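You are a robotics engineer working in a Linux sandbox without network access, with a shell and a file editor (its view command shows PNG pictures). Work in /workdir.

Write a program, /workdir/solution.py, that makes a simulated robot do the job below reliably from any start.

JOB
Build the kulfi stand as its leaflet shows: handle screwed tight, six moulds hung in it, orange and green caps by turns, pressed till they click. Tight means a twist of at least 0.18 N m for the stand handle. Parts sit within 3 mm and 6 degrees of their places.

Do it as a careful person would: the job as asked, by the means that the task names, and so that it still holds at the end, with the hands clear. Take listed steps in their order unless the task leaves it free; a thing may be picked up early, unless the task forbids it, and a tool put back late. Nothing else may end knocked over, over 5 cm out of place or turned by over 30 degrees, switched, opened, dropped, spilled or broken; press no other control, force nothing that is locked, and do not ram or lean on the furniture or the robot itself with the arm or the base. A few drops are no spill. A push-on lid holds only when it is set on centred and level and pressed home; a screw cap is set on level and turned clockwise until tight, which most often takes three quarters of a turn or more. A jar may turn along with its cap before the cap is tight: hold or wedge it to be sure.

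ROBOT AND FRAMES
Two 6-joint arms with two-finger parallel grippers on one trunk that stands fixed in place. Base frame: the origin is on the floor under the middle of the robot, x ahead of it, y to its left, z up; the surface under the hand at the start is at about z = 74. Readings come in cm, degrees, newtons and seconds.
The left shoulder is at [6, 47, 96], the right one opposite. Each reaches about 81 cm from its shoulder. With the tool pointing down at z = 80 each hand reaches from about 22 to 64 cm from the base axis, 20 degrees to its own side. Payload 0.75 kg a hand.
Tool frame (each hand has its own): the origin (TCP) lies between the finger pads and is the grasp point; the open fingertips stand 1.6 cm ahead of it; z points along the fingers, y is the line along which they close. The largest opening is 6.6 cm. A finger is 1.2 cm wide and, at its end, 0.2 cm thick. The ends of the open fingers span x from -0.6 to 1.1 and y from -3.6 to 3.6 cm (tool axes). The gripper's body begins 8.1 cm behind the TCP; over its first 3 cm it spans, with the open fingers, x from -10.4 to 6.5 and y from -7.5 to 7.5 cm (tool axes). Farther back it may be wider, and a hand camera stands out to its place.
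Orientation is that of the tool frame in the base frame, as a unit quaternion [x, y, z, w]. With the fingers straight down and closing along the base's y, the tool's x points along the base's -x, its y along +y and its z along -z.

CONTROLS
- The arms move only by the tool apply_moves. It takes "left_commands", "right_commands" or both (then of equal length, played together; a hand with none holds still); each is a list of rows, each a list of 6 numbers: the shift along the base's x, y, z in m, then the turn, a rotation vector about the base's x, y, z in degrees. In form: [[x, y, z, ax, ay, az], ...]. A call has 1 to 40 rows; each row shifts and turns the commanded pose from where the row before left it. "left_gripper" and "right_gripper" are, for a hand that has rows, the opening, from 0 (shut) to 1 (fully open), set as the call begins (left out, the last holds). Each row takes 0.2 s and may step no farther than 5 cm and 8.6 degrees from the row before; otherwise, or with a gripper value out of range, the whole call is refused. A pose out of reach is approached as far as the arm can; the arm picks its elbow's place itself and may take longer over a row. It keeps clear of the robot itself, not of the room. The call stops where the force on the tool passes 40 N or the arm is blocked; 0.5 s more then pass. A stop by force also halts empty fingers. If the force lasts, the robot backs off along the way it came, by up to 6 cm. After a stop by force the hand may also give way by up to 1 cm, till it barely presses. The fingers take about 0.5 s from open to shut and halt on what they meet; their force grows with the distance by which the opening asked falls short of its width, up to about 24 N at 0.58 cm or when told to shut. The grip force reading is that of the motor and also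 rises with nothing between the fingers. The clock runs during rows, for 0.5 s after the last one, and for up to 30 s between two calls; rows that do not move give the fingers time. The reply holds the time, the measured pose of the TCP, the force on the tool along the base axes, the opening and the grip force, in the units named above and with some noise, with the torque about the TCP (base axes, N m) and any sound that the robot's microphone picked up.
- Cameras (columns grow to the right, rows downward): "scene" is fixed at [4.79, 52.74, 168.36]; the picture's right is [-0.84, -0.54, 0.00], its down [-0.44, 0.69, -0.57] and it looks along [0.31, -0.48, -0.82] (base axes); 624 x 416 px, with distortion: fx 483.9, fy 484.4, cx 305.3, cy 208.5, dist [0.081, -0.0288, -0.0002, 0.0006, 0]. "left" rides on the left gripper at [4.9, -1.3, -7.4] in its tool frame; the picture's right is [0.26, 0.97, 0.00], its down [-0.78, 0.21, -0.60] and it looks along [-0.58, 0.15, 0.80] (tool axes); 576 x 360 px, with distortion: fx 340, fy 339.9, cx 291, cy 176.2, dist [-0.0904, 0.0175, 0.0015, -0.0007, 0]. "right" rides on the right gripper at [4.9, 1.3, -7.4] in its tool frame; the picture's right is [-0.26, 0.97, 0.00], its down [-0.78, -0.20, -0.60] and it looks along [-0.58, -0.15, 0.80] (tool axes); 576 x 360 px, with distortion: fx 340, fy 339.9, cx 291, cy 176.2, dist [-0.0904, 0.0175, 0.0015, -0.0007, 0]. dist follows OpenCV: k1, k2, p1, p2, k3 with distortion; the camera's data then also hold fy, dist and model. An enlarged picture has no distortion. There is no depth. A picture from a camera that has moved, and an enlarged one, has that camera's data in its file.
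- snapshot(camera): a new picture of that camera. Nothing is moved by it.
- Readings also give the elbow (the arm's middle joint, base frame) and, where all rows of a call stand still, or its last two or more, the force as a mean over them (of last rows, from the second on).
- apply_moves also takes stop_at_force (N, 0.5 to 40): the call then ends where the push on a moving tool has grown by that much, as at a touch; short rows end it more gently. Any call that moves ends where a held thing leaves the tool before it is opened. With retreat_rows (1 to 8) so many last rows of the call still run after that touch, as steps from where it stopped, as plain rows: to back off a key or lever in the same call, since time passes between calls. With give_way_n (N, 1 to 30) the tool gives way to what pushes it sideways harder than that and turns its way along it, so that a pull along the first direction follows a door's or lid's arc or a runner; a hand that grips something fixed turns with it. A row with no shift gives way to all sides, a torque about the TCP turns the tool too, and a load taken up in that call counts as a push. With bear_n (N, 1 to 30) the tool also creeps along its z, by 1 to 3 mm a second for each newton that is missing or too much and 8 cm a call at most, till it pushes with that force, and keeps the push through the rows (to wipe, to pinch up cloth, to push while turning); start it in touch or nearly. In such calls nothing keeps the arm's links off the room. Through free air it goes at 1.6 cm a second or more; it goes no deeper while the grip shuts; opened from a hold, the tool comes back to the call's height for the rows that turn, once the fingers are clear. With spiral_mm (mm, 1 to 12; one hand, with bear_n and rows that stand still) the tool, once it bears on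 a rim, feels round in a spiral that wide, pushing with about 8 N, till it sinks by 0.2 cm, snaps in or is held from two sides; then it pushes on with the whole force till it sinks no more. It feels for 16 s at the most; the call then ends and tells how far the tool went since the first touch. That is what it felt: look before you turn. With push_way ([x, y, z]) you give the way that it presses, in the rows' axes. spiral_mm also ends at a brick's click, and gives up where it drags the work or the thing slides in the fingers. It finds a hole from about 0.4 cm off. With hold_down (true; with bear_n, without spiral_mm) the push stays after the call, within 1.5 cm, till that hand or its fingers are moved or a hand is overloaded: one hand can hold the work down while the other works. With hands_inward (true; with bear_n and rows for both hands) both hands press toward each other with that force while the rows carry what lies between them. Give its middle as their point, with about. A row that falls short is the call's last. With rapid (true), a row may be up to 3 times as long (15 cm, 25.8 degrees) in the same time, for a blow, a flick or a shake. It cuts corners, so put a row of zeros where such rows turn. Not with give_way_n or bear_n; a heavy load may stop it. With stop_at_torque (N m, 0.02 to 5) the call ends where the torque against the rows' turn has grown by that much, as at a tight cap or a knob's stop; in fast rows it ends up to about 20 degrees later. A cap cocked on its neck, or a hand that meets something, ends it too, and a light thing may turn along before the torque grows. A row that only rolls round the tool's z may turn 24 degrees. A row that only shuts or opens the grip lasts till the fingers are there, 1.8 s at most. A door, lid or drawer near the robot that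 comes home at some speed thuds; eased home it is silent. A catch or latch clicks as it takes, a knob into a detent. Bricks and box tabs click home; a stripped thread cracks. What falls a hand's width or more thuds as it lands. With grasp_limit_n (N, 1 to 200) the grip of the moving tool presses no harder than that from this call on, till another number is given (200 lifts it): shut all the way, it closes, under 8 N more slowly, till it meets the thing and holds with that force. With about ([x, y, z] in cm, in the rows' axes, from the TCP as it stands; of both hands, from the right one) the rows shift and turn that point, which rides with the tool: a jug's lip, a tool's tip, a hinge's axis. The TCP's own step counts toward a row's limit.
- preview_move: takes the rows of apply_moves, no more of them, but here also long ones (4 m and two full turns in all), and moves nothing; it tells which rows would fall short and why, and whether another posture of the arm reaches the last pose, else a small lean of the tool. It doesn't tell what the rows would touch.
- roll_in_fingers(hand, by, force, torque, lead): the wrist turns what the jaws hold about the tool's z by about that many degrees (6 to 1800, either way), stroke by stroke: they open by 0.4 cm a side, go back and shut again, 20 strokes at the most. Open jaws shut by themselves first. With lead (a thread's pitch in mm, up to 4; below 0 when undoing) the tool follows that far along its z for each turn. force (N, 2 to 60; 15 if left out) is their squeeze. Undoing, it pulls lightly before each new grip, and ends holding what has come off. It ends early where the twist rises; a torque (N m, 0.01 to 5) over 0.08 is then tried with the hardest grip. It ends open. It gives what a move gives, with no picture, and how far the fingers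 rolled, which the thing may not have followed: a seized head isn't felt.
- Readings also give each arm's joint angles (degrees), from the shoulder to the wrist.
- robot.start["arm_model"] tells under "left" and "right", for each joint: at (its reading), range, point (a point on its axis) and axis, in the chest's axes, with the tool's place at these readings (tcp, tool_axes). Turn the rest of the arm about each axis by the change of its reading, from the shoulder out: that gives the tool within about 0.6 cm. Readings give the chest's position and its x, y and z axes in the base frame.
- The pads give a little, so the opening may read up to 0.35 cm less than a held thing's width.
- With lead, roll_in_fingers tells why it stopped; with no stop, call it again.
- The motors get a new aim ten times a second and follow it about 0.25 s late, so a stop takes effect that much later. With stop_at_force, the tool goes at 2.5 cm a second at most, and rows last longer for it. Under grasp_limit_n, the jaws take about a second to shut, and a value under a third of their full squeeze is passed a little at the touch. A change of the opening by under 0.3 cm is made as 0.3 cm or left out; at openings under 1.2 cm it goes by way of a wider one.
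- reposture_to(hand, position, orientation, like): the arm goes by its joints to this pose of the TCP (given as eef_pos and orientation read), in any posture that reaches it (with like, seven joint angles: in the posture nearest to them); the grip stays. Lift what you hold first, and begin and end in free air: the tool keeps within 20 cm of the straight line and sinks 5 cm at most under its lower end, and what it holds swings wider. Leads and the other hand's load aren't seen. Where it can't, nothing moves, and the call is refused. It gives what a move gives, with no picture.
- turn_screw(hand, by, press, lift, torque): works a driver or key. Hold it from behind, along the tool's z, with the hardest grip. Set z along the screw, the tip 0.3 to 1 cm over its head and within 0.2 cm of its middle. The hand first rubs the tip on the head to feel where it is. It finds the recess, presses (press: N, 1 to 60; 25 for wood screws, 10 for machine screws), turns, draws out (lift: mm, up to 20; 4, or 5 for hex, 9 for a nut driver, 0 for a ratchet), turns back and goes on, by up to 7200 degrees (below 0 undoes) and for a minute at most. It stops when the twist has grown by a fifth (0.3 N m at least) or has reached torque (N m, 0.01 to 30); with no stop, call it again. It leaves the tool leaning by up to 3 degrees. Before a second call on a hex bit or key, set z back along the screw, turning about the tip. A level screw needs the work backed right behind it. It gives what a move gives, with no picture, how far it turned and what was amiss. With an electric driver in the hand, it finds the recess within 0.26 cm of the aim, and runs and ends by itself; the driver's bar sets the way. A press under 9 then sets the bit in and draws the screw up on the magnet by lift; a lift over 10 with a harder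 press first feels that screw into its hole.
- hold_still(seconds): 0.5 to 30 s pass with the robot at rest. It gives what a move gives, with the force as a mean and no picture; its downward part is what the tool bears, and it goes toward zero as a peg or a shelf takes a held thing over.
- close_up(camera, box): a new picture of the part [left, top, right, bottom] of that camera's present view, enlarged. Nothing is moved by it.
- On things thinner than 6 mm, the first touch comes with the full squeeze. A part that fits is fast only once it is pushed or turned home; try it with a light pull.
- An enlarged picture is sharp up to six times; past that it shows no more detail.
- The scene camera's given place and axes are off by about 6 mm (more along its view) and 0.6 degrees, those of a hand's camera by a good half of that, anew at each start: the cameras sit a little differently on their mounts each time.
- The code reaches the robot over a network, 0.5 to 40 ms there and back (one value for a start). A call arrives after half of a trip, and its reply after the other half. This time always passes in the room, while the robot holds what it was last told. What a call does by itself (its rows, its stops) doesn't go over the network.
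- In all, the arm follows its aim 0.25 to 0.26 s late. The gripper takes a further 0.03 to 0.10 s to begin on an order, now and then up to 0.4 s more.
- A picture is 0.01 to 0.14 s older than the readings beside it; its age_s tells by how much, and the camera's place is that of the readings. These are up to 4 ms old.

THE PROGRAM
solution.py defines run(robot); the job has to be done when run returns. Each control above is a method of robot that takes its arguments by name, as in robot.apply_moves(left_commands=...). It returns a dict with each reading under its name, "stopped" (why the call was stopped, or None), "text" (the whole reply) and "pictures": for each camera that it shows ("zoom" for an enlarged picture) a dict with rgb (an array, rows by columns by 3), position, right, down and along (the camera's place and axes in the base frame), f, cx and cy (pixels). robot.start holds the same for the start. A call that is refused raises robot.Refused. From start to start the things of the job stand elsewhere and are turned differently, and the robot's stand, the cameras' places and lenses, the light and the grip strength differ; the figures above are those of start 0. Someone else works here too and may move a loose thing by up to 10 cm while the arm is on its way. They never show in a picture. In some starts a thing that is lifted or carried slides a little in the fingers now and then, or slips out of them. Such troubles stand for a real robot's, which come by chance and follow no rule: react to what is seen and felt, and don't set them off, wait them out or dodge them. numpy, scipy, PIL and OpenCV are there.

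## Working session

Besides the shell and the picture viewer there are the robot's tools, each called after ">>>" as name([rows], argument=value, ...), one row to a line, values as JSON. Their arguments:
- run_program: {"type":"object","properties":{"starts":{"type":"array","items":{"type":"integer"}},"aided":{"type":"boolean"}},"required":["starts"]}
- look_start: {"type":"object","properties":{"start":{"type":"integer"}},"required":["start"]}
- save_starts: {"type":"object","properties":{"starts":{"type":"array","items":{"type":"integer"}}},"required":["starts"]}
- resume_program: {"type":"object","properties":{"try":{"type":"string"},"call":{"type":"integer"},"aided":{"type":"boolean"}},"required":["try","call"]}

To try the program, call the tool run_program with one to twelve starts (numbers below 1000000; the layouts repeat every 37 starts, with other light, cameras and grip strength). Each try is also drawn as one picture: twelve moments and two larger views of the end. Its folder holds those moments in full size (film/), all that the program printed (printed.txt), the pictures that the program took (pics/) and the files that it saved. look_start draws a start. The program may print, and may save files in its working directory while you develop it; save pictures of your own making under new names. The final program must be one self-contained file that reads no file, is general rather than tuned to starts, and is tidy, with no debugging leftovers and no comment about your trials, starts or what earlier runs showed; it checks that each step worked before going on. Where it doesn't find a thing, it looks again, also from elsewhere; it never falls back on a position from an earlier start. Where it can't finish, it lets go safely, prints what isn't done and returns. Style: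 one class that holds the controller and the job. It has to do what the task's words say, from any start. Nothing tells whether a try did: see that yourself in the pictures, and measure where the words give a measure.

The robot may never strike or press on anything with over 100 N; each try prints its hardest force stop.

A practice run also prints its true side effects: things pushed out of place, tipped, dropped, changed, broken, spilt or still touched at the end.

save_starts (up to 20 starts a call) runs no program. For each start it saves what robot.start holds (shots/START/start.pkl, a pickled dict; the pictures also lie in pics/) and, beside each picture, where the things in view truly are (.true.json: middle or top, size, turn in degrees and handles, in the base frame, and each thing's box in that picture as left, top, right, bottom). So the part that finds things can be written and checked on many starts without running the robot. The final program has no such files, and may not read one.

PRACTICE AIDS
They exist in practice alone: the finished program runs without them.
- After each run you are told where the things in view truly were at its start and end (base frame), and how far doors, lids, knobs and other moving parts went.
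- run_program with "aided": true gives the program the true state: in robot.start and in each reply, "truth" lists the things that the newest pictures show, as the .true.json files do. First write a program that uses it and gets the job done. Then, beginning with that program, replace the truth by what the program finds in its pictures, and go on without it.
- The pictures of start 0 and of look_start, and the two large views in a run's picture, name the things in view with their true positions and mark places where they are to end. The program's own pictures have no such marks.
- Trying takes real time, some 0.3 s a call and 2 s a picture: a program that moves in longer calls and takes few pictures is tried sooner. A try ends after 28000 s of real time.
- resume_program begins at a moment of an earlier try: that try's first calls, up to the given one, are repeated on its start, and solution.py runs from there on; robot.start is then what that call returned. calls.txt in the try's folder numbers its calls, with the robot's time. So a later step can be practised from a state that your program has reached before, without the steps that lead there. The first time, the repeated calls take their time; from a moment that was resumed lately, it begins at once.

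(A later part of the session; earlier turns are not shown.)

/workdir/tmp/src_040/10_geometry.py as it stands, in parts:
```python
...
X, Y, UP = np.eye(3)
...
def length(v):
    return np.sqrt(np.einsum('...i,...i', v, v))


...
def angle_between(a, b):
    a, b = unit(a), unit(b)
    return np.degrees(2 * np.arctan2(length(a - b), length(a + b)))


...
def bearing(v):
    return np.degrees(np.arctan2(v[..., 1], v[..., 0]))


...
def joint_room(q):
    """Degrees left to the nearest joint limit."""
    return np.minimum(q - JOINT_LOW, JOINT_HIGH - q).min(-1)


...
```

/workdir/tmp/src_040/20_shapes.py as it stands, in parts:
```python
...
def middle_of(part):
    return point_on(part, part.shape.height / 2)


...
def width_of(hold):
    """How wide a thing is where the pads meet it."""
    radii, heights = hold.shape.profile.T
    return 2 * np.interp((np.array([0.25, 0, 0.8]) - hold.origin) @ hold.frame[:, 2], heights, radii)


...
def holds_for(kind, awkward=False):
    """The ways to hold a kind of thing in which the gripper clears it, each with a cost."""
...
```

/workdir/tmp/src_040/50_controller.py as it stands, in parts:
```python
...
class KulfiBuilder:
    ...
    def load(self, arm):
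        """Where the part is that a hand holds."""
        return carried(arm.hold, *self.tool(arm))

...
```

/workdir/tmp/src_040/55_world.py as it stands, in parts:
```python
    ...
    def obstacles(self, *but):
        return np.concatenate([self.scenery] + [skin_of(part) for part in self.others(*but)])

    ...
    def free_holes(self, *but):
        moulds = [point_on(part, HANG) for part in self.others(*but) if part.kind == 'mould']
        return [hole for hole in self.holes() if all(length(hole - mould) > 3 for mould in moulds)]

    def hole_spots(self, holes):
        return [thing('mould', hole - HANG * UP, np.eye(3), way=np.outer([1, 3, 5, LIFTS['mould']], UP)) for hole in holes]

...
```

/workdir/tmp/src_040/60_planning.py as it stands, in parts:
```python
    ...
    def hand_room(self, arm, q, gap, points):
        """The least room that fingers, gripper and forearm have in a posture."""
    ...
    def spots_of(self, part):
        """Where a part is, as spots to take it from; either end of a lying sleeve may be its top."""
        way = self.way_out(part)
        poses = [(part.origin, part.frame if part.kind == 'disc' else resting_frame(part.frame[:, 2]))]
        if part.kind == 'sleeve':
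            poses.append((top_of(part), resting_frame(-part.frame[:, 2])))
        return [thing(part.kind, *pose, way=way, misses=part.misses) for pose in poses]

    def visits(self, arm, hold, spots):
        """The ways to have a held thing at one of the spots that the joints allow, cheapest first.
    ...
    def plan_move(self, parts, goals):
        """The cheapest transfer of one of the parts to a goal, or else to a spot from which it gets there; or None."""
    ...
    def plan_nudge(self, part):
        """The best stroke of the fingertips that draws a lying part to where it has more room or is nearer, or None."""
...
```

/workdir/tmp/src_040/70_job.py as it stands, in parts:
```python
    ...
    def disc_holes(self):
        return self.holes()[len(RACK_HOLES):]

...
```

```bash
cd /workdir && cat q; W=150 ./q 040 32 540 1117 | grep -v -E "measure_hold|travel|settle_at|remeasure|look_at" | head -150
```

```text
#!/bin/bash
# q RUN START a b [grep -v pattern]: printed lines between two calls
grep -v '^$' /workdir/runs/$1_start$2/printed.txt | awk -F'[][ ]' -v a=$3 -v b=$4 '{if($1=="")n=$2} (n>=a && n<=b)' | grep -v "${5:-look_at\|CHECKP\| confirm\| sight\|lift = True\|take = True\| fetch = [lr]\|release\|search_for}" | sed 's/  */ /g; s/\[ /[/g; s/ \]/]/g' | cut -c1-${W:-150}
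[544 622s] grip = True
[550 629s] bring = visit(left lean-10 tilt10 az120 c0.30 o5.8)
[551 629s] measure_stand = True
[551 629s] > put left mould[37.58 15.73 80.14] t0.0 5.80
[555 634s] lower [37.58 15.73 75.69] = 0.30 F [-2.8 3.6 10.6]
[561 637s] rate mould[37.62 15.63 80.34] t1.3 s0.72 r1.55 d0.04 n148 [0.52 0.23 0.24]
[561 637s] put = True
[561 637s] hang_mould = True
[561 637s] > hang_mould
[561 637s] > fetch [mould[77.22 41.17 75.66] t76.4, mould[70.1 54.72 75.89] t75.8] [mould[48.32 15.97 80.14] t0.0, mould[42.88 18.95 80.14] t0.0]
[561 637s] plan_move = None
[561 637s] fetch = None
[561 637s] hang_mould = False
[568 648s] measure_stand = True
[568 648s] > hang_mould
[568 648s] > fetch [mould[77.22 41.17 75.66] t76.4, mould[70.1 54.72 75.89] t75.8] [mould[48.37 16.02 80.09] t0.0, mould[42.93 18.98 80.09] t0.0]
[568 648s] plan_move = None
[568 648s] plan_clearing = None
[574 661s] rate mould[77.04 41.28 75.85] t79.1 s0.71 r1.59 d0.02 n457 [0.34 0.48 0.05]
[580 668s] rate mould[70.08 54.76 75.94] t75.5 s0.56 r1.26 d0.03 n564 [0.28 0.56 0.14]
[580 668s] plan_move = None
[580 668s] plan_clearing = None
[580 668s] > nudge mould[77.04 41.28 75.85] t79.1
[580 668s] plan_nudge mould[77.04 41.28 75.85] t79.1 = visit(left lean-45 tilt45 az180 c10.17 o1.6)
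[593 685s] nudge = True
[600 694s] rate mould[77.03 41.28 75.79] t77.0 s0.69 r1.53 d0.03 n435 [0.33 0.48 0.09]
[600 694s] plan_move = None
[600 694s] plan_clearing = None
[600 694s] > nudge mould[77.03 41.28 75.79] t77.0
[600 694s] plan_nudge mould[77.03 41.28 75.79] t77.0 = None
[600 694s] nudge = False
[600 694s] > nudge mould[70.08 54.76 75.94] t75.5
[600 694s] plan_nudge mould[70.08 54.76 75.94] t75.5 = visit(left lean-35 tilt35 az-150 c2.55 o1.6)
[613 714s] nudge = True
[620 723s] rate mould[69.56 54.33 76.19] t59.9 s0.14 r0.00 d0.03 n469 [0.76 0.53 0.39]
[623 726s] resync left
[633 739s] candidates = [mould[60.4 39.47 78.74] t0.4 s0.24 r0.49 d0.15, mould[68.4 40.23 79.55] t1.8 s0.21 r0.45 d0.07 ..9]
[633 739s] candidates = [mould[69.11 54.26 75.87] t76.4 s0.46 r1.02 d0.03, mould[62.21 62.89 78.06] t5.7 s0.26 r0.59 d0.04 ..38]
[639 752s] rate mould[69.07 54.29 75.87] t76.0 s0.56 r1.26 d0.03 n537 [0.27 0.49 0.07]
[639 752s] plan_move = None
[639 752s] plan_clearing = None
[639 752s] > nudge mould[77.03 41.28 75.79] t77.0
[639 752s] plan_nudge mould[77.03 41.28 75.79] t77.0 = None
[639 752s] nudge = False
[639 752s] > nudge mould[69.07 54.29 75.87] t76.0
[639 752s] plan_nudge mould[69.07 54.29 75.87] t76.0 = visit(left lean-35 tilt35 az-150 c2.39 o1.6)
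[652 768s] nudge = True
[659 777s] rate mould[68.27 54.26 75.87] t76.0 s0.54 r1.20 d0.03 n537 [0.27 0.46 0.07]
[659 777s] plan_move = None
[659 777s] plan_clearing = None
[659 777s] > nudge mould[77.03 41.28 75.79] t77.0
[659 777s] plan_nudge mould[77.03 41.28 75.79] t77.0 = None
[659 777s] nudge = False
[659 777s] > nudge mould[68.27 54.26 75.87] t76.0
[659 777s] plan_nudge mould[68.27 54.26 75.87] t76.0 = visit(left lean-20 tilt20 az180 c2.32 o1.6)
[672 797s] nudge = True
[679 807s] rate mould[68.24 54.08 75.85] t76.6 s0.51 r1.15 d0.03 n524 [0.24 0.48 0.05]
[679 807s] plan_move = None
[679 807s] plan_clearing = None
[679 807s] > nudge mould[77.03 41.28 75.79] t77.0
[679 807s] plan_nudge mould[77.03 41.28 75.79] t77.0 = None
[679 807s] nudge = False
[679 807s] > nudge mould[68.24 54.08 75.85] t76.6
[679 807s] plan_nudge mould[68.24 54.08 75.85] t76.6 = visit(left lean-20 tilt20 az180 c2.44 o1.6)
[692 825s] nudge = True
[699 835s] rate mould[67. 54.03 75.87] t76.7 s0.66 r1.48 d0.03 n471 [0.3 0.43 0.07]
[699 835s] plan_move = None
[699 835s] plan_clearing = None
[699 835s] > nudge mould[77.03 41.28 75.79] t77.0
[699 835s] plan_nudge mould[77.03 41.28 75.79] t77.0 = None
[699 835s] nudge = False
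[699 835s] > nudge mould[67. 54.03 75.87] t76.7
[699 835s] plan_nudge mould[67. 54.03 75.87] t76.7 = visit(left lean-20 tilt20 az-135 c2.55 o1.6)
[712 851s] nudge = True
[719 861s] rate mould[65.64 54.18 75.87] t76.6 s0.59 r1.32 d0.03 n543 [0.24 0.48 0.07]
[719 861s] plan_move = None
[719 861s] plan_clearing = None
[719 861s] > nudge mould[77.03 41.28 75.79] t77.0
[719 861s] plan_nudge mould[77.03 41.28 75.79] t77.0 = None
[719 861s] nudge = False
[719 861s] > nudge mould[65.64 54.18 75.87] t76.6
[719 861s] plan_nudge mould[65.64 54.18 75.87] t76.6 = visit(left lean-20 tilt20 az-135 c2.36 o1.1)
[732 882s] nudge = True
[739 889s] rate mould[65.23 53.5 75.21] t77.6 s0.10 r0.20 d0.04 n564 [1.53 -0.1 -0.59]
[751 904s] candidates = [mould[68.44 32.74 79.86] t0.1 s0.36 r0.63 d0.22, mould[52.42 32.24 79.86] t3.2 s0.29 r0.61 d0.19 ..10]
[751 904s] candidates = [mould[63.97 54.11 75.87] t76.6 s0.53 r1.18 d0.03, mould[62.88 59.39 77.1] t103.2 s0.33 r0.65 d0.04 ..41]
[757 918s] rate mould[63.97 54.01 75.84] t76.7 s0.56 r1.26 d0.03 n537 [0.27 0.41 0.04]
[757 918s] plan_move = None
[757 918s] plan_clearing = None
[757 918s] > nudge mould[77.03 41.28 75.79] t77.0
[757 918s] plan_nudge mould[77.03 41.28 75.79] t77.0 = None
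[757 918s] nudge = False
[757 918s] > nudge mould[63.97 54.01 75.84] t76.7
[757 918s] plan_nudge mould[63.97 54.01 75.84] t76.7 = visit(left lean5 tilt5 az-90 c2.25 o1.6)
[770 938s] nudge = True
[770 938s] fetch = None
[770 938s] > fetch [mould[43.24 6.59 80.09] t0.0, mould[48.53 9.82 80.09] t0.0 ..4] [mould[48.37 16.02 80.09] t0.0]
[770 938s] plan_move = plan(0.44 visit(left lean-0 tilt0 az180 c0.17 o5.8) -> visit(left lean-0 tilt0 az-120 c0.26 o5.8))
[770 938s] > take mould[48.53 9.82 80.09] t0.0 visit(left lean-0 tilt0 az180 c0.17 o5.8)
[773 944s] resync left
[775 944s] rate mould[48.49 9.71 80.32] t0.8 s0.69 r1.47 d0.04 n133 [0.59 0.31 0.22]
[778 946s] rate mould[48.5 9.75 80.25] t1.3 s0.69 r1.53 d0.02 n371 [0.6 0.35 0.15]
[783 950s] grip = True
[789 958s] bring = visit(left lean0 tilt0 az-120 c0.73 o5.8)
[790 958s] measure_stand = True
[790 958s] > put left mould[48.32 16.02 80.15] t0.0 5.80
[794 962s] lower [48.32 16.02 75.7] = 0.21 F [0.6 -0.8 1.7]
[800 966s] rate mould[48.56 16.2 79.56] t0.9 s0.64 r1.37 d0.06 n139 [0.66 0.6 -0.54]
[800 966s] put = True
[800 966s] hang_mould = False
[807 975s] measure_stand = True
[807 975s] > hang_mould
[807 975s] > fetch [mould[77.03 41.28 75.79] t77.0, mould[63.97 54.01 75.84] t76.7] [mould[48.51 9.82 80.12] t0.0, mould[42.92 18.98 80.12] t0.0]
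[813 983s] rate mould[63.96 54.02 75.85] t76.8 s0.68 r1.52 d0.02 n558 [0.26 0.42 0.05]
[813 983s] plan_move = plan(11.07 visit(left lean-85 tilt17 az-82 c0.64 o4.3) -> visit(left lean-85 tilt16 az-136 c0.52 o4.3))
[813 983s] > take mould[63.96 54.02 75.85] t76.8 visit(left lean-85 tilt17 az-82 c0.64 o4.3)
[817 1000s] rate mould[63.96 54.05 75.87] t75.7 s0.70 r1.54 d0.04 n208 [0.26 0.45 0.07]
[820 1001s] rate mould[63.98 54.03 75.89] t75.9 s0.71 r1.58 d0.02 n417 [0.28 0.43 0.09]
[827 1007s] grip = True
[829 1009s] > set_down left [mould[58.74 17.2 75.81] t79.0]
[833 1015s] bring = visit(left lean-86 tilt16 az-135 c1.51 o3.9)
[833 1015s] > put left mould[58.74 17.2 75.81] t79.0 3.86
[837 1018s] lower [55.75 14.22 74.84] = 0.23 F [-5.1 2.3 2.6]
[843 1022s] rate mould[58.91 17.42 75.52] t68.9 s0.26 r0.00 d0.20 n132 [1.31 0.32 -0.18]
[843 1022s] put = True
[843 1022s] set_down = True
[850 1029s] rate mould[58.1 17.57 75.88] t76.9 s0.67 r1.51 d0.02 n528 [0.5 0.47 0.18]
[850 1029s] plan_move = plan(2.13 visit(left lean-70 tilt16 az-134 c0.54 o5.8) -> visit(left lean-70 tilt70 az90 c0.75 o5.8))
[850 1029s] > take mould[58.1 17.57 75.88] t76.9 visit(left lean-70 tilt16 az-134 c0.54 o5.8)
[854 1035s] rate mould[58.1 17.54 75.84] t77.6 s0.81 r1.76 d0.06 n188 [0.5 0.44 0.14]
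[857 1037s] rate mould[58.1 17.55 75.83] t77.5 s0.72 r1.59 d0.03 n331 [0.5 0.45 0.13]
[866 1043s] grip = True
[874 1055s] bring = visit(left lean-69 tilt69 az92 c0.74 o5.8)
[875 1055s] measure_stand = False
[878 1061s] resync right
[882 1066s] measure_stand = True
[882 1066s] > put left mould[42.93 18.91 80.26] t0.0 5.80
[890 1072s] lower [42.93 18.91 75.81] = 0.18 F [-8.9 4.2 5.1]
[896 1076s] rate mould[42.9 18.93 80.21] t0.2 s0.86 r1.86 d0.08 n180 [0.5 0.33 0.11]
[896 1076s] put = True
[896 1076s] hang_mould = True
[896 1076s] > hang_mould
[896 1076s] > fetch [mould[77.03 41.28 75.79] t77.0] [mould[48.52 9.74 80.26] t0.0]
[896 1076s] plan_move = None
[896 1076s] fetch = None
[896 1076s] hang_mould = False
[903 1085s] measure_stand = True
[903 1085s] > hang_mould
[903 1085s] > fetch [mould[77.03 41.28 75.79] t77.0] [mould[48.48 9.73 80.13] t0.0]
[903 1085s] plan_move = None
```

```bash
cd /workdir && W=170 ./q 040 32 903 1117 | grep -v -E "measure_hold|travel|settle_at|remeasure" | head -90; grep -n -E "plan_pull|slide_rack" runs/040_start69/printed.txt | head; cat dev/full.py | head -80
```

```text
[903 1085s] measure_stand = True
[903 1085s] > hang_mould
[903 1085s] > fetch [mould[77.03 41.28 75.79] t77.0] [mould[48.48 9.73 80.13] t0.0]
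[903 1085s] plan_move = None
[903 1085s] plan_clearing = None
[903 1085s] > nudge mould[77.03 41.28 75.79] t77.0
[903 1085s] plan_nudge mould[77.03 41.28 75.79] t77.0 = None
[903 1085s] nudge = False
[903 1085s] fetch = None
[903 1085s] > fetch [mould[43.17 6.53 80.13] t0.0, mould[48.36 15.93 80.13] t0.0 ..5] [mould[48.48 9.73 80.13] t0.0]
[903 1085s] plan_move = plan(0.65 visit(left lean-0 tilt0 az120 c0.10 o5.8) -> visit(left lean-0 tilt0 az135 c0.24 o5.8))
[903 1085s] > take mould[43.17 6.53 80.13] t0.0 visit(left lean-0 tilt0 az120 c0.10 o5.8)
[909 1101s] rate mould[43.25 6.5 80.33] t1.2 s0.78 r1.68 d0.04 n131 [0.65 0.3 0.23]
[912 1103s] rate mould[43.27 6.51 80.25] t1.7 s0.71 r1.58 d0.02 n358 [0.67 0.31 0.15]
[917 1107s] grip = True
[925 1121s] bring = visit(left lean1 tilt1 az-60 c0.30 o5.8)
[926 1121s] measure_stand = True
[926 1121s] > put left mould[48.42 9.79 80.13] t0.0 5.80
[930 1126s] lower [48.42 9.79 75.68] = 0.39 F [0.6 -1. 3.8]
[936 1129s] rate mould[48.39 9.85 79.66] t0.1 s0.61 r1.29 d0.06 n119 [0.49 0.35 -0.44]
[936 1129s] put = True
[936 1129s] hang_mould = False
[943 1137s] resync left
[944 1137s] measure_stand = True
[944 1137s] > hang_mould
[944 1137s] > fetch [mould[77.03 41.28 75.79] t77.0] [mould[43.16 6.54 80.09] t0.0]
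[944 1137s] plan_move = None
[944 1137s] plan_clearing = None
[944 1137s] > nudge mould[77.03 41.28 75.79] t77.0
[944 1137s] plan_nudge mould[77.03 41.28 75.79] t77.0 = None
[944 1137s] nudge = False
[944 1137s] plan_move = None
[944 1137s] plan_pull [mould[77.03 41.28 75.79] t77.0] [mould[43.16 6.54 80.09] t0.0] = None
[944 1137s] fetch = None
[944 1137s] hang_mould = False
[950 1173s] measure_stand = True
[950 1173s] > hang_mould
[950 1173s] > fetch [mould[77.03 41.28 75.79] t77.0] [mould[43.13 6.56 80.08] t0.0]
[956 1182s] rate mould[77.05 41.3 75.78] t77.1 s0.71 r1.59 d0.03 n437 [0.35 0.5 0.08]
[956 1182s] plan_move = None
[956 1182s] plan_clearing = None
[956 1182s] > nudge mould[77.05 41.3 75.78] t77.1
[956 1182s] plan_nudge mould[77.05 41.3 75.78] t77.1 = None
[956 1182s] nudge = False
[956 1182s] plan_move = None
[956 1182s] plan_pull [mould[77.05 41.3 75.78] t77.1] [mould[43.13 6.56 80.08] t0.0] = None
[956 1182s] fetch = None
[956 1182s] > fetch [mould[48.43 9.77 80.08] t0.0, mould[48.3 15.97 80.08] t0.0 ..5] [mould[43.13 6.56 80.08] t0.0]
[956 1182s] plan_move = plan(0.52 visit(left lean10 tilt10 az60 c0.20 o5.8) -> visit(left lean10 tilt10 az75 c0.21 o5.8))
[956 1182s] > take mould[37.7 9.54 80.08] t0.0 visit(left lean10 tilt10 az60 c0.20 o5.8)
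[962 1224s] rate mould[38. 9. 79.09] t0.4 s0.54 r1.15 d0.06 n139 [0.9 -0.2 -1.01]
[962 1224s] grip = False
[962 1224s] take = False
[969 1231s] rate mould[37.69 9.47 80.27] t1.1 s0.68 r1.52 d0.02 n523 [0.59 0.27 0.17]
[969 1231s] plan_move = plan(0.65 visit(left lean-0 tilt0 az135 c0.24 o5.8) -> visit(left lean-0 tilt0 az120 c0.10 o5.8))
[969 1231s] > take mould[48.43 9.77 80.08] t0.0 visit(left lean-0 tilt0 az135 c0.24 o5.8)
[973 1240s] rate mould[48.55 9.82 80.25] t1.6 s0.77 r1.66 d0.04 n128 [0.65 0.32 0.15]
[976 1241s] rate mould[48.52 9.83 80.29] t1.4 s0.70 r1.56 d0.02 n358 [0.62 0.33 0.19]
[981 1245s] grip = True
[987 1252s] bring = visit(left lean1 tilt1 az120 c0.11 o5.8)
[988 1252s] measure_stand = True
[988 1252s] > put left mould[43.13 6.54 80.14] t0.0 5.80
[992 1256s] lower [43.13 6.54 75.69] = 0.35 F [-0.1 0.1 9.6]
[998 1260s] rate mould[43.22 6.48 80.35] t1.2 s0.78 r1.66 d0.04 n126 [0.62 0.28 0.25]
[998 1260s] put = True
[998 1260s] hang_mould = False
[1005 1268s] measure_stand = True
[1005 1268s] > hang_mould
[1005 1268s] > fetch [mould[77.05 41.3 75.78] t77.1] [mould[48.48 9.71 80.09] t0.0]
[1005 1268s] plan_move = None
[1005 1268s] plan_clearing = None
[1005 1268s] > nudge mould[77.05 41.3 75.78] t77.1
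[1005 1268s] plan_nudge mould[77.05 41.3 75.78] t77.1 = None
[1005 1268s] nudge = False
[1005 1268s] plan_move = None
[1005 1268s] plan_pull [mould[77.05 41.3 75.78] t77.1] [mould[48.48 9.71 80.09] t0.0] = None
[1005 1268s] fetch = None
[1005 1268s] hang_mould = False
[1011 1305s] measure_stand = True
[1011 1305s] > hang_mould
[1011 1305s] > fetch [mould[77.05 41.3 75.78] t77.1] [mould[48.47 9.69 80.11] t0.0]
[1011 1305s] plan_move = None
[1011 1305s] plan_clearing = None
[1011 1305s] > nudge mould[77.05 41.3 75.78] t77.1
[1011 1305s] plan_nudge mould[77.05 41.3 75.78] t77.1 = None
[1011 1305s] nudge = False
[1011 1305s] plan_move = None
[1011 1305s] plan_pull [mould[77.05 41.3 75.78] t77.1] [mould[48.47 9.69 80.11] t0.0] = None
[1011 1305s] fetch = None
[1011 1305s] > fetch [mould[43.15 6.5 80.11] t0.0, mould[48.37 15.89 80.11] t0.0 ..5] [mould[48.47 9.69 80.11] t0.0]
472:[858 1056s]   plan_pull [mould[77.15 41.37 75.76] t76.9] [mould[39.69  8.88 80.12] t0.0] = [46.98 36.44 74.84]
473:[858 1056s]   > slide_rack [46.98 36.44 74.84]
475:[884 1117s]   slide_rack = True
766:[1379 1685s] > slide_rack [55.98 36.5  74.8 ]
768:[1403 1718s] slide_rack = True
def short(t): return '%s %s tilt%s z%s'%(t.get('name'),t['centre'],t['tilt'],t.get('foot_top_z'))
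def verdict(d):
    T={}
    for v in d.shots[-4:]:
        for t in v.truth:
            if 'centre' in t: T[t['name'],tuple(np.round(np.array(t['centre'])/1.0)) if 'cap' in t['name'] or 'mould' in t['name'] else 0]=t
    if not T: return 'unaided'
    T=list(T.values()); get=lambda k:[t for t in T if k in t['name']]
    if not get('foot'): return 'no foot'
    c=np.array(get('foot')[0]['centre']); z=get('foot')[0]['foot_top_z'][0]; out=[]
    for k,h,r in (('sleeve',1.2,0),('disc',7,0),('handle',9,0),('mould',1.8,6.2),(' cap',9.2,6.2)):
        ok=[t for t in get(k) if abs(length((t['centre']-c)[:2])-r)<.3 and abs(t['foot_top_z'][0]-z-h)<.15 and t['tilt']<4]
        out.append('%s%d'%(k.strip()[0],len(ok)))
    return ' '.join(out)+' '+''.join(t['name'][0] for t in sorted(ok,key=lambda t:bearing(t['centre']-c)))
class Full(Dev):
    def locate(s,p):
        ok=super().locate(p); s.lost=getattr(s,'lost',0)+(not ok)
        if s.lost>1: raise RuntimeError('lost for good: '+p.kind)
        return ok
    def steps_left(s):
        steps=super().steps_left()
        if s.n>s.last_ck+3 and not any(a.held for a in s.arms): s.last_ck=s.n; s.checkpoint(steps[0].words.split()[0 if 'rod' not in steps[0].words else 2] if steps else 'end'); s.save()
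        return steps
    def lower(s,arm,*a,**kw):
        r=KulfiBuilder.lower(s,arm,*a,**kw); s.say('lower',a[0],kw.get('push',''),'=',r,'F',arm.force); return r
    def take_stock(s):
        super().take_stock(); s.say('stock',' '.join('%s:%s'%(p.kind,p.place) for p in s.parts if p.place!='loose'))
def experiment(d):
    d.__class__=Full; d.last_ck=0
    if d.restore():
        d.say('assemble =',d.assemble()); [d.travel(a,HOME) for a in d.arms]
    else: d.build()
    d.say('VERDICT',verdict(d))
```

```bash
cd /workdir && ls runs/040_start32/ | head -40; cat dev/t45.py; cat dev/ck.py; W=200 ./q 040 69 858 990 | grep -v -E "measure_hold|travel|settle_at|remeasure" | head -50
```

```text
calls.txt
ck_1005_hang.pkl
ck_1011_hang.pkl
ck_104_stand.pkl
ck_1052_hang.pkl
ck_1064_hang.pkl
ck_1113_hang.pkl
ck_1117_hang.pkl
ck_179_sleeve.pkl
ck_247_disc.pkl
ck_304_handle.pkl
ck_353_screw.pkl
ck_432_hang.pkl
ck_472_hang.pkl
ck_501_hang.pkl
ck_531_hang.pkl
ck_561_hang.pkl
ck_568_hang.pkl
ck_807_hang.pkl
ck_896_hang.pkl
ck_903_hang.pkl
ck_944_hang.pkl
ck_950_hang.pkl
film
film.png
log.pkl
pics
printed.txt
solution.py
views.pkl
from ck import *
d=load(first('039_start32'),False); d.failures=3
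m=next(p for p in d.parts if p.kind=='mould' and p.origin[0]>72)
d.parts=[p for p in d.parts if p is m]
def best(tag):
    out=[]; pts=d.obstacles(m); spots=d.spots_of(m)
    for hold,c in holds_for('mould',True):
        for v in d.visits(d.left,hold,spots):
            w=width_of(hold); r=min(d.hand_room(d.left,q,w+.7,pts) for q in v.empty)
            out.append((round(r,2),round(v.cost,1),round(float((np.array([.25,0,.8])-hold.origin)@hold.frame[:,2]),1),round(angle_between(hold.frame[:,2],-UP)),round(angle_between(v.frame[:,2],-UP)),round(joint_room(v.empty).min())))
    print(tag,len(out),str(sorted(out,reverse=True)[:4]).replace('np.float64',''), spots[0].way[-1])
best('as is')
r0=d.rack.origin.copy()
for s in ((-2,0),(-4,0),(-8,0),(0,-4),(-3,-3)):
    d.rack.origin=r0+[*s,0]; best(s)
d.rack.origin=r0; o=m.origin.copy()
for s in ((0,4),(0,8),(0,12),(2,0)):
    m.origin=o+[*s,0]; best('mould %s'%(s,))
import sys,glob,pickle,time,os; sys.path.insert(0,'/workdir')
import solution as S; from solution import *
def load(f,views=True):
    d=Dev.__new__(Dev); vars(d).update(Unpacker(open(f,'rb')).load()); d.quiet=1; d.calls=[]; d.shots=[]
    vars(d.rack).setdefault('home',d.rack.origin.copy()); d.rack.place='fixed'
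    if views: d.views=[fat(v) for v in pickle.load(open(os.path.dirname(f)+'/views.pkl','rb'))]
    return d
def first(run): return min(glob.glob('/workdir/runs/%s/ck_*.pkl'%run),key=lambda f:int(f.split('ck_')[1].split('_')[0]))
[858 1056s] measure_stand = True
[858 1056s] > hang_mould
[858 1056s] > fetch [mould[77.15 41.37 75.76] t76.9] [mould[39.69 8.88 80.12] t0.0]
[858 1056s] plan_move = None
[858 1056s] plan_clearing = None
[858 1056s] > nudge mould[77.15 41.37 75.76] t76.9
[858 1056s] plan_nudge mould[77.15 41.37 75.76] t76.9 = None
[858 1056s] nudge = False
[858 1056s] plan_move = plan(23.45 visit(left lean-105 tilt28 az-175 c3.78 o3.7) -> visit(left lean-105 tilt26 az135 c0.95 o3.7))
[858 1056s] plan_pull [mould[77.15 41.37 75.76] t76.9] [mould[39.69 8.88 80.12] t0.0] = [46.98 36.44 74.84]
[858 1056s] > slide_rack [46.98 36.44 74.84]
[884 1117s] slide_rack = True
[890 1124s] resync left
[891 1124s] rate mould[77.16 41.35 75.76] t77.1 s0.65 r1.46 d0.03 n458 [0.46 0.55 0.06]
[891 1124s] plan_move = plan(23.11 visit(left lean-105 tilt28 az-175 c3.48 o3.7) -> visit(left lean-105 tilt26 az135 c0.95 o3.7))
[891 1124s] > take mould[77.16 41.35 75.76] t77.1 visit(left lean-105 tilt28 az-175 c3.48 o3.7)
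[895 1163s] rate mould[77.22 41.42 75.71] t76.2 s0.72 r1.56 d0.06 n159 [0.52 0.62 0.01]
[898 1164s] rate mould[77.23 41.41 75.72] t75.9 s0.73 r1.62 d0.03 n397 [0.53 0.61 0.02]
[907 1172s] grip = True
[909 1174s] > set_down left [mould[70.88 47.57 75.81] t79.0]
[913 1177s] bring = visit(left lean-106 tilt27 az137 c1.16 o3.7)
[913 1177s] > put left mould[70.88 47.57 75.81] t79.0 3.69
[919 1182s] lower [67.9 50.56 74.84] = 0.18 F [-3.5 -0.7 2.]
[925 1185s] rate mould[70.88 47.66 75.75] t75.9 s0.72 r1.56 d0.05 n158 [0.38 0.46 -0.05]
[925 1185s] put = True
[925 1185s] set_down = True
[925 1185s] plan_move = plan(9.37 visit(left lean-100 tilt28 az132 c1.37 o5.8) -> visit(left lean-100 tilt26 az-132 c0.61 o5.8))
[925 1185s] > take mould[70.88 47.66 75.75] t75.9 visit(left lean-100 tilt28 az132 c1.37 o5.8)
[929 1203s] rate mould[70.9 47.71 75.72] t75.5 s0.63 r1.35 d0.08 n148 [0.4 0.51 -0.08]
[932 1205s] rate mould[70.87 47.73 75.75] t75.8 s0.63 r1.39 d0.04 n312 [0.37 0.53 -0.05]
[937 1209s] grip = True
[939 1211s] > set_down left [mould[60.04 17.52 75.81] t79.0]
[943 1219s] bring = visit(left lean-100 tilt26 az-132 c0.62 o5.8)
[943 1219s] > put left mould[60.04 17.52 75.81] t79.0 5.80
[947 1223s] lower [57.05 14.53 74.84] = 0.24 F [-2.8 2.4 0.9]
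[953 1227s] rate mould[60.27 17.49 75.71] t68.5 s0.23 r0.45 d0.17 n145 [1.37 0.09 0.01]
[953 1227s] put = True
[953 1227s] set_down = True
[960 1234s] rate mould[59.44 17.87 75.88] t76.8 s0.62 r1.38 d0.02 n523 [0.54 0.47 0.18]
[960 1234s] plan_move = plan(2.57 visit(left lean-70 tilt16 az-135 c0.93 o5.8) -> visit(left lean-70 tilt70 az-150 c0.79 o5.8))
[960 1234s] > take mould[59.44 17.87 75.88] t76.8 visit(left lean-70 tilt16 az-135 c0.93 o5.8)
[964 1240s] rate mould[59.41 17.81 75.78] t77.4 s0.77 r1.67 d0.06 n192 [0.51 0.41 0.08]
[967 1241s] rate mould[59.41 17.81 75.81] t77.3 s0.67 r1.49 d0.03 n335 [0.51 0.41 0.11]
[972 1246s] grip = True
[978 1256s] bring = visit(left lean-69 tilt69 az-151 c0.84 o5.8)
[979 1256s] measure_stand = True
[979 1256s] > put left mould[39.98 8.81 80.21] t0.0 5.80
[983 1261s] lower [39.98 8.81 75.76] = 0.25 F [-8.2 11.1 6.8]
[989 1266s] rate mould[39.76 8.85 80.25] t0.6 s0.73 r1.59 d0.08 n188 [0.66 0.35 0.15]
[989 1266s] put = True
```

```bash
cd /workdir && cat src/55_world.py; cat src/20_shapes.py | sed -n 1,140p
```

```text
    # ------------------------------------------------------------ what is where

    def ground(self, points):
        """Height of the table or board under points."""
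        return np.where(over_board(self.rack, points) | over_board(self.cap_board, points), BOARD_TOP, TABLE)

    def height_of(self, part):
        """How far a part is above the table or board."""
        skin = skin_of(part)
        return (skin[:, 2] - self.ground(skin)).min()

    def others(self, *but):
        """The parts that lie or stand somewhere, and the rack."""
        return [part for part in [self.rack, *self.parts]
                if part.place not in ('hand', 'lost') and not any(part is each for each in but)]

    def blockers(self, part, *but):
        """Bodies that may hide the part."""
        return self.leaflet + bodies_of(other for other in self.others(part, *but)
                                        if length((other.origin - part.origin)[:2]) < 30)

    def obstacles(self, *but):
        return np.concatenate([self.scenery] + [skin_of(part) for part in self.others(*but)])

    def rate(self, guess, views, replaces=None, scale=1.0):
        """Fits a guess, and rates by outline and colour how sure it is that such a part is there."""
        blockers = self.blockers(guess, replaces)
        found = fit(guess, views, scale * loose_spread(guess), blockers)
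        if found.kind in CAPS and 0.4 < found.support < 0.76 and middle_of(found)[2] < BOARD_TOP + 1.5:
            found = max([found] + [fit(each, views, 0.7 * loose_spread(each), blockers) for each in over_edge(found)],
                        key=lambda each: each.support)
        found.rating = (found.support * (0.4 + 0.6 * min(1, 1.4 * tint_of(found, views, blockers)))
                        * found.evidence / (found.evidence + 8) / SURE[found.kind])
        if self.overlaps(found, replaces) or not self.rests(found, replaces):
            found.rating = 0.0
        return found

    def rests(self, found, replaces):
        """Whether something bears a part where it is found."""
        skin = skin_of(found)
        lowest = skin[:, 2].min()
        if lowest < TABLE - 0.6 or (middle_of(found) - self.table_edge.origin) @ self.table_edge.frame[:, 0] < -0.5:
            return False
        return lowest < BOARD_TOP + 1.2 or self.nested(found) or any(
            distance_to(body, skin).min() < 0.5 for body in bodies_of(self.others(replaces)))

    def holes(self):
        """The middles of the holes in which moulds may hang: the rack's, then the disc's once that is screwed down."""
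        return np.concatenate([np.array([middle for middle, _ in each.shape.holes]) @ each.frame.T + each.origin
                               for each in [self.rack] + (self.fitted('disc') if self.tight else [])])

    def nests(self, kind):
        """The origins at which a kind of part may stand in a hole, on the rod or on a mould."""
        if kind == 'mould':
            return list(self.holes() - HANG * UP)
        if kind in CAPS:
            return [top_of(mould) - CAP_DEPTH * UP for mould in self.fitted('mould')]
        return [point_on(foot, ROD_SEATS[kind] + up) for foot in self.fitted('foot') for up in (0, 1, 2) if kind != 'foot']

    def nested(self, part):
        return tilt_of(part) < 35 and any(length(nest + part.shape.height / 2 * UP - middle_of(part)) < 1.2
                                          for nest in self.nests(part.kind))

    def part_named(self, kind):
        return next(part for part in self.parts if part.kind == kind)

    def fitted(self, *kinds):
        return [part for part in self.parts if part.kind in kinds and part.place == 'fitted']

    def unfitted(self, *kinds):
        return [part for part in self.parts if part.kind in kinds and part.place != 'fitted']

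    def free_holes(self, *but):
        moulds = [point_on(part, HANG) for part in self.others(*but) if part.kind == 'mould']
        return [hole for hole in self.holes() if all(length(hole - mould) > 3 for mould in moulds)]

    def hole_spots(self, holes):
        return [thing('mould', hole - HANG * UP, np.eye(3), way=np.outer([1, 3, 5, LIFTS['mould']], UP)) for hole in holes]

    def overlaps(self, found, replaces=None):
        """Whether a part would lie in the same space as a known one."""
        core = np.linspace(point_on(found, 0.7), point_on(found, found.shape.height - 0.7), 5)
        nested = self.nested(found)
        near = [other for other in self.others(replaces) if length(other.origin - found.origin) < 30
                and (other.shape.height == found.shape.height or not nested)]
        return any(distance_to(body, core).min() < 0.3 for body in bodies_of(near) + self.leaflet)

    def guesses(self, kinds, views, centres, poses=rest_poses, rise=0.0):
        """Poses that match the views in the squares around the centres, best first.

        What known things explain is left out, unless the part is sought on top of them.
        """
        found, known = [], [body.corners for body in self.leaflet]
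        known += patches_of([self.cap_board, *self.others()]) if self.parts and not rise else []
        for centre in centres:
            best = views_of(np.array([*centre[:2], TABLE + 2 + rise]), views, 6)
            guesses = search(kinds, centre, 8, best, 0.5, poses, rise, known) if best else []
            found += ranked([guess for guess in guesses if guess.kind != 'mould'
                             or abs(self.height_of(guess) - rise) < 0.6])[:80 * len(kinds)]
        return ranked(found)

    def candidates(self, kind, guesses, views, count, replaces=None):
        """The first guesses of a kind that don't clash with known parts, fitted; the best at each place, best first.

        Doubtful ones are fitted again from either side, since a highlight or a shadow may pass for an edge.
        """
        def rated(guess, aside=0.0, scale=1.0):
            guess = nudged(guess, np.r_[aside * resting_frame(guess.frame[:, 2])[:, 1], 0, 0, 0])
            return self.rate(guess, views_of(middle_of(guess), views, 8), replaces, scale)

        tries = []
        for guess in guesses:
            if len(tries) < count and guess.kind == kind and not self.overlaps(guess, replaces) and not any(
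                    length(middle_of(guess) - middle_of(found)) < 2 and found.rating > 1 for _, found in tries):
                tries.append((guess, rated(guess)))
        tries.sort(key=lambda pair: -pair[1].rating)
        again = [rated(*start) for guess, found in [pair for pair in tries if 0.35 < pair[1].rating < 1][:10]
                 for start in ((guess, -0.55, 0.6), (guess, 0.55, 0.6), (found, -0.8, 0.4), (found, 0.8, 0.4),
                               (found, 0, 2.2))]
        finds = sorted([found for _, found in tries] + again, key=lambda found: -found.rating)
        middles = np.array([middle_of(found) for found in finds])
        return [found for k, found in enumerate(finds) if (length(middles[:k] - middles[k]) > 2).all()]

    def table_tiles(self):
        front = self.table_edge.origin[0]
        return box(front + np.array([7, 23, 39]), self.rack.origin[1] + np.arange(22, -80, -16), (0,))

    def take_stock(self):
        """Finds the parts in the survey pictures: first the plain ones, then doubtful ones, which get a close look.

        A find counts for less the farther it lies from the board on which its kind is laid out.
        """
        missing = dict(PARTS)
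        boards = {kind: self.cap_board if kind in (*CAPS, 'disc') else self.rack for kind in PARTS}
        for least, radius, count in ((1, np.inf, 14), (0.5, 34, 36)):
            kinds = [kind for kind in PARTS if missing[kind]]
            tiles = [tile for tile in self.table_tiles()
                     if any(length((tile - boards[kind].origin)[:2]) < radius for kind in kinds)]
            guesses = self.guesses(kinds, self.views, tiles)
            for kind in kinds:
                finds = self.candidates(kind, guesses, self.views, count * (4 if kind == 'mould' else 1))
                finds.sort(key=lambda each: max(length(each.origin - boards[kind].origin), 30) / 80 - each.rating)
                for found in finds[:missing[kind] + 4]:
                    if missing[kind] and found.rating > least and not self.overlaps(found):
                        part = thing(kind, found.origin, found.frame, misses=0, place='loose')
                        if found.rating <= 1:
                            self.confirm(part)
                        if part.place != 'lost':
                            self.parts.append(part)
                            missing[kind] -= 1
        self.parts += [thing(kind, boards[kind].origin - 3 * X, np.eye(3), misses=0, place='lost')
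                       for kind, count in missing.items() for _ in range(count)]
        self.parts.sort(key=lambda part: list(PARTS).index(part.kind))
# ---------------------------------------------------------------- the things of the job

TABLE, BOARD_TOP, RACK_TOP = 74.0, 74.8, 80.8
BOARD = (17.0, 12.5)                                      # half length and half width
RACK_ENDS, RACK_HALF_WIDTH = (-7.5, 16.5), 8.0            # in the mould board's frame
RACK_HOLES = box((-3.5, 4.5, 12.5), (-4, 4), (0,))
PEGS = box((-12.5,), (-4.5, 4.5), (0.5, 1.0, 1.5))[:, None] + 0.35 * heading(90.0 * np.arange(4))
DISC_HOLES = 6.2 * heading(60.0 * np.arange(6))
DISC_PLATE, HOLE_RADIUS = 0.38, 1.88


def turned_shape(profile, rings=(), recess=None, holes=(), colour=None, tinted=()):
    """A solid of revolution. Profile, rings and the two ends of a recess, floor and mouth, are (radius, height)."""
    profile = np.array(profile, float)
    slices = [(a, b) for a, b in zip(profile, profile[1:]) if b[1] > a[1]]
    bodies = [hull(np.concatenate([circle((z + lip) * UP, UP, r, 12)[0] for r, z in ends for lip in (-0.005, 0.005)]))
              for ends in slices]
    rim = np.r_[[(0.1, profile[0, 1])], profile, [(0.1, profile[-1, 1])]]
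    stations = np.concatenate([np.linspace(a, b, int(length(b - a) / 0.9) + 1, endpoint=False)
                               for a, b in zip(rim, rim[1:])] + [rim[-1:]])
    skin = np.concatenate([circle(z * UP, UP, r, int(2 * np.pi * r / 0.7) + 1)[0] for r, z in stations])
    return Record(profile=profile, slices=slices, rings=list(rings), recess=recess, holes=holes, wires=(),
                  bodies=bodies, skin=skin, height=profile[-1, 1], colour=colour, tinted=np.array(tinted, float))


def flat_shape(outlines, holes=(), bodies=()):
    """A thing known by closed outlines and holes in level planes."""
    wires = [(a, b) for corners in outlines for a, b in zip(corners, np.roll(corners, 1, 0))]
    skin = [box(*(np.linspace(low, high, int((high - low) / 0.9) + 1) for low, high in zip(b.min(0), b.max(0))))
            for b in bodies]
    return Record(profile=(), slices=(), rings=[], recess=None, holes=holes, wires=wires, height=0.0, colour=None,
                  bodies=[hull(b) for b in bodies], skin=np.concatenate(skin + [np.zeros((0, 3))]))


def rectangle(xs, ys, z):
    return box(xs, ys, (z,))[[0, 1, 3, 2]]


def rack_shape():
    top, xs, w = RACK_TOP - BOARD_TOP, RACK_ENDS, RACK_HALF_WIDTH
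    walls = [box(xs, (way * (w - 0.8), way * w), (0, top)) for way in (1, -1)]
    outlines = [rectangle((-BOARD[0], BOARD[0]), (-BOARD[1], BOARD[1]), 0), rectangle(xs, (-w, w), top)]
    shape = flat_shape(outlines, [(hole + top * UP, HOLE_RADIUS) for hole in RACK_HOLES],
                       walls + [box(xs, (-w, w), (top - 0.4, top))])
    shape.skin = np.r_[shape.skin, PEGS.reshape(-1, 3)]
    return shape


def cap_shape(colour):
    return turned_shape([(2.4, 0), (2.4, 1.6)], rings=[(2.2, 0)], recess=[(2.2, 1.42), (2.2, 0)], colour=colour,
                        tinted=circle(1.6 * UP, UP, 1.4, 6)[0])


CAPS = ('orange cap', 'green cap')
SHAPES = {
    'foot': turned_shape([(7.6, 0), (7.6, 0.45), (1, 0.8), (1, 1.2), (0.4, 1.2), (0.4, 10), (0.25, 10.2)]),
    'sleeve': turned_shape([(1, 0), (1, 5.8)], rings=[(0.5, 0), (0.5, 5.8)], colour='black',
                           tinted=np.outer(np.linspace(0.6, 5.2, 6), UP)),
    'disc': turned_shape([(8.8, 0), (8.8, DISC_PLATE), (1.2, DISC_PLATE), (1.2, 2)], rings=[(0.44, 2)],
                         holes=[(hole + DISC_PLATE * UP, HOLE_RADIUS) for hole in DISC_HOLES]),
    'handle': turned_shape([(1.08, 0), (1.08, 1.4), (0.78, 1.4), (0.78, 5.8), (1.46, 6.45), (1.46, 8), (1.08, 8.4)],
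                           rings=[(0.5, 0)], colour='black', tinted=np.outer(np.linspace(0.6, 7.8, 8), UP)),
    'mould': turned_shape([(0.8, 0), (1.86, 5.3), (2.1, 5.6), (2.1, 8.0), (2.03, 8.6)], rings=[(1.85, 8.6)],
                          recess=[(1.78, 8.0), (1.85, 8.6)], colour='steel',
                          tinted=np.outer(np.linspace(1.5, 7.5, 7), UP)),
    'orange cap': cap_shape('orange'),
    'green cap': cap_shape('green'),
    'fingertip': turned_shape([(0.02, 0), (0.02, 0.1)]),
    'cap board': flat_shape([rectangle((-BOARD[0], BOARD[0]), (-BOARD[1], BOARD[1]), 0)]),
    'rack': rack_shape(),
    'table edge': flat_shape([np.array([-20 * Y, 20 * Y])]),
}
GRIPS = {    # ways to hold a thing: height of the grasp on it, depth of the grasp in the fingers, cost
    'foot': [(6.5, 0.5, 0), (8.5, 0.5, 0.3)],
    'sleeve': [(4.9, 0.6, 0), (5.0, 1.0, 0.3), (3.4, 0.9, 0.8)],
    'disc': [(1.45, 0.8, 0)],
    'handle': [(7.15, 0.6, 0), (7.15, 1.1, 0.8), (4.6, 0.9, 0.5), (2.8, 0.9, 1.5)],
    'mould': [(7.3, 0.6, 0), (7.7, 0.9, 0.3), (6.2, 1.0, 1.0)],
    **dict.fromkeys(CAPS, [(0.95, 0.9, 0)]),
}
LAST_GRIPS = {    # for a thing that lies in a tight corner or upside down
    'sleeve': [(2.9, 1.1, 2), (4.2, 1.2, 2), (5.5, 1.1, 2)],
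    'handle': [(0.6, 0.9, 3), (3.7, 1.1, 2), (5.2, 1.1, 2), (7.8, 1.1, 2)],
    'mould': [(1.3, 1.0, 4), (2.8, 1.0, 3), (4.4, 1.0, 2), (7.0, 1.3, 2), (8.2, 1.2, 2)],
    **dict.fromkeys(CAPS, [(0.55, 1.1, 2), (1.1, 1.1, 2)]),
}
BACK = np.array([0, 2, 4.5, 7.5])    # distances from a grasp on the open hand's way in and out


def thing(kind, origin, frame, **more):
    return Record(kind=kind, shape=SHAPES[kind], origin=np.array(origin, float), frame=frame, **more)


def resting_frame(axis):
    """The frame with that z whose y is level."""
    return spin(2, bearing(axis)) @ spin(1, angle_between(axis, UP))


def point_on(part, height):
    return part.origin + height * part.frame[:, 2]


def middle_of(part):
    return point_on(part, part.shape.height / 2)


def top_of(part):
    return point_on(part, part.shape.height)


def tilt_of(part):
    return angle_between(part.frame[:, 2], UP)


def bodies_of(parts):
    return [placed(body, part.origin, part.frame) for part in parts for body in part.shape.bodies]


def skin_of(part):
    return part.shape.skin @ part.frame.T + part.origin


def over_board(board, points):
    return (abs((points - board.origin) @ board.frame[:, :2]) < np.array(BOARD) + 0.3).all(-1)


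def hold_of(kind, height, depth, lean, across=0.25):
    """A thing's pose in the tool frame: gripped at a height on its axis, with the tool leaning from that axis."""
    frame = spin(1, 180 - lean).T
    return thing(kind, np.array([across, 0, depth]) - height * frame[:, 2], frame)


def width_of(hold):
    """How wide a thing is where the pads meet it."""
    radii, heights = hold.shape.profile.T
    return 2 * np.interp((np.array([0.25, 0, 0.8]) - hold.origin) @ hold.frame[:, 2], heights, radii)


@lru_cache(None)
def holds_for(kind, awkward=False):
```

```bash
cd /workdir && cat > dev/t46.py <<'E'
from ck import *
for f in ('/workdir/runs/040_start32/ck_950_hang.pkl',):
    d=load(f,False); d.failures=3
    m=next(p for p in d.parts if p.kind=='mould' and p.origin[0]>72)
    print(m.origin,middle_of(m),bearing(m.frame[:,2]),d.rack.origin,bearing(d.rack.frame[:,0]),m.misses, d.table_edge.origin)
    goals=d.hole_spots([h for h in d.free_holes() if length(d.disc_holes()-h).min()<1])
    def best(tag):
        out=[]; pts=d.obstacles(m); spots=d.spots_of(m)
        for hold,c in holds_for('mould',True):
            for v in d.visits(d.left,hold,spots):
                w=width_of(hold); r=min(d.hand_room(d.left,q,w+.7,pts) for q in v.empty)
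                out.append((round(r,2),round(v.cost+c,1),round(float((np.array([.25,0,.8])-hold.origin)@hold.frame[:,2]),1),round(angle_between(hold.frame[:,2],-UP)),round(angle_between(v.frame[:,2],-UP)),round(joint_room(v.empty).min())))
        print(tag,len(out),str(sorted(out,reverse=True)[:4]).replace('np.float64',''), spots[0].way[-1])
        n=d.plan_nudge(m); print('   nudge',n and (round(n.cost,1),n.spot.way[-1].round(1),round(angle_between(n.frame[:,2],-UP))))
    r0=d.rack.origin.copy()
    for s in (0,9,11,13):
        d.rack.origin=r0-s*d.rack.frame[:,0]; best(s)
        t=time.time(); p=d.plan_move([m],goals); print('   move',p and p.cost, round(time.time()-t,1))
E
cd dev && python3 t46.py; sed -n 140,270p ../src/20_shapes.py | head -40; grep -n "MOST_COST\|LEAST_ROOM\|DETOUR_COST" ../src/50_controller.py
```

```text
[72.86 40.88 74.83] [77.03 41.28 75.79] 5.451216730387859 [55.86 36.39 74.8 ] 0.30569231620588966 0 [34.75 13.12 74.  ]
0 95 [((-1.06), (8.6), 1.2, 105, 32, 4), ((-1.1), (6.9), 1.2, 110, 36, 7), ((-1.13), (7.3), 2.7, 110, 36, 3), ((-1.26), (10.6), 1.2, 105, 41, 1)] [0.  0.  4.5]
   nudge None
   move None 0.6
9 95 [((0.94), (7.9), 2.7, 110, 33, 2), ((0.75), (7.4), 4.3, 115, 41, 2), ((0.69), (6.8), 6.1, 125, 48, 1), ((0.47), (9.2), 1.2, 105, 28, 2)] [0.  0.  4.5]
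   nudge (np.float64(4.4), array([-3. , -0.3,  0. ]), 40)
   move None 48.3
11 95 [((1.72), (6.8), 6.1, 125, 48, 1), ((1.32), (6.1), 4.3, 120, 43, 4), ((0.98), (7.9), 2.7, 110, 33, 2), ((0.97), (6.9), 2.7, 115, 38, 5)] [0.  0.  4.5]
   nudge (np.float64(3.4), array([-3. , -0.3,  0. ]), 40)
   move 23.344534096008374 46.5
13 95 [((1.72), (6.8), 6.1, 125, 48, 1), ((1.32), (6.1), 4.3, 120, 43, 4), ((0.98), (7.9), 2.7, 110, 33, 2), ((0.97), (6.9), 2.7, 115, 38, 5)] [0.  0.  4.5]
   nudge (np.float64(3.4), array([-3. , -0.3,  0. ]), 50)
   move 24.055975802632435 49.4
def holds_for(kind, awkward=False):
    """The ways to hold a kind of thing in which the gripper clears it, each with a cost."""
    holds = [(hold_of(kind, height, depth, lean), cost + 0.012 * abs(lean) + 0.1 * (lean % 10))
             for height, depth, cost in GRIPS[kind] + LAST_GRIPS.get(kind, []) * awkward for lean in range(-135, 136, 5)]
    return [(hold, cost) for hold, cost in holds
            if min(distance_to(body, skin_of(hold) + back * UP).min()
                   for body in gripper(1, round(10 * width_of(hold)) + 7) for back in BACK) > 0.03]


def fingertip_holds():
    """The lowest point of the shut fingers as if it were a held thing, for the ways in which the tool may lean."""
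    corners = np.concatenate([finger.corners for finger in gripper(1, 0)[:2]])
    frames = [(spin(1, 180 - lean) @ spin(2, roll)).T for lean in (5, 20, *range(35, 70, 5))
              for roll in range(0, 360, 45)]
    return [thing('fingertip', corners[(corners @ frame[:, 2]).argmin()], frame) for frame in frames]


def carried(hold, tcp, frame):
    """Where a held thing is."""
    return thing(hold.kind, tcp + frame @ hold.origin, frame @ hold.frame)


def seen_from(part, tcp, frame):
    """A thing's pose in a tool's frame."""
    return thing(part.kind, (part.origin - tcp) @ frame, frame.T @ part.frame)


def tool_for(hold, origin, frame):
    """The tool poses that put a held thing at given poses."""
    tool = frame @ hold.frame.T
    return origin - tool @ hold.origin, tool


def self_hidden(shape, points, eye):
    """Which points of a solid of revolution the solid itself hides; all in its own frame."""
    covered = np.zeros(len(points), bool)
    sight = eye - points
    sight[:, 2] += 1e-9
    for (r0, z0), (r1, z1) in shape.slices:
        ends = (np.array([[z0 + 0.01], [z1 - 0.01]]) - points[:, 2]) / sight[:, 2]
11:LEAST_ROOM = {False: 0.12, True: -0.05}    # for the hand at a grasp, usually and in an awkward corner
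15:DETOUR_COST, MOST_COST = 3.0, {False: 20.0, True: 28.0}
```

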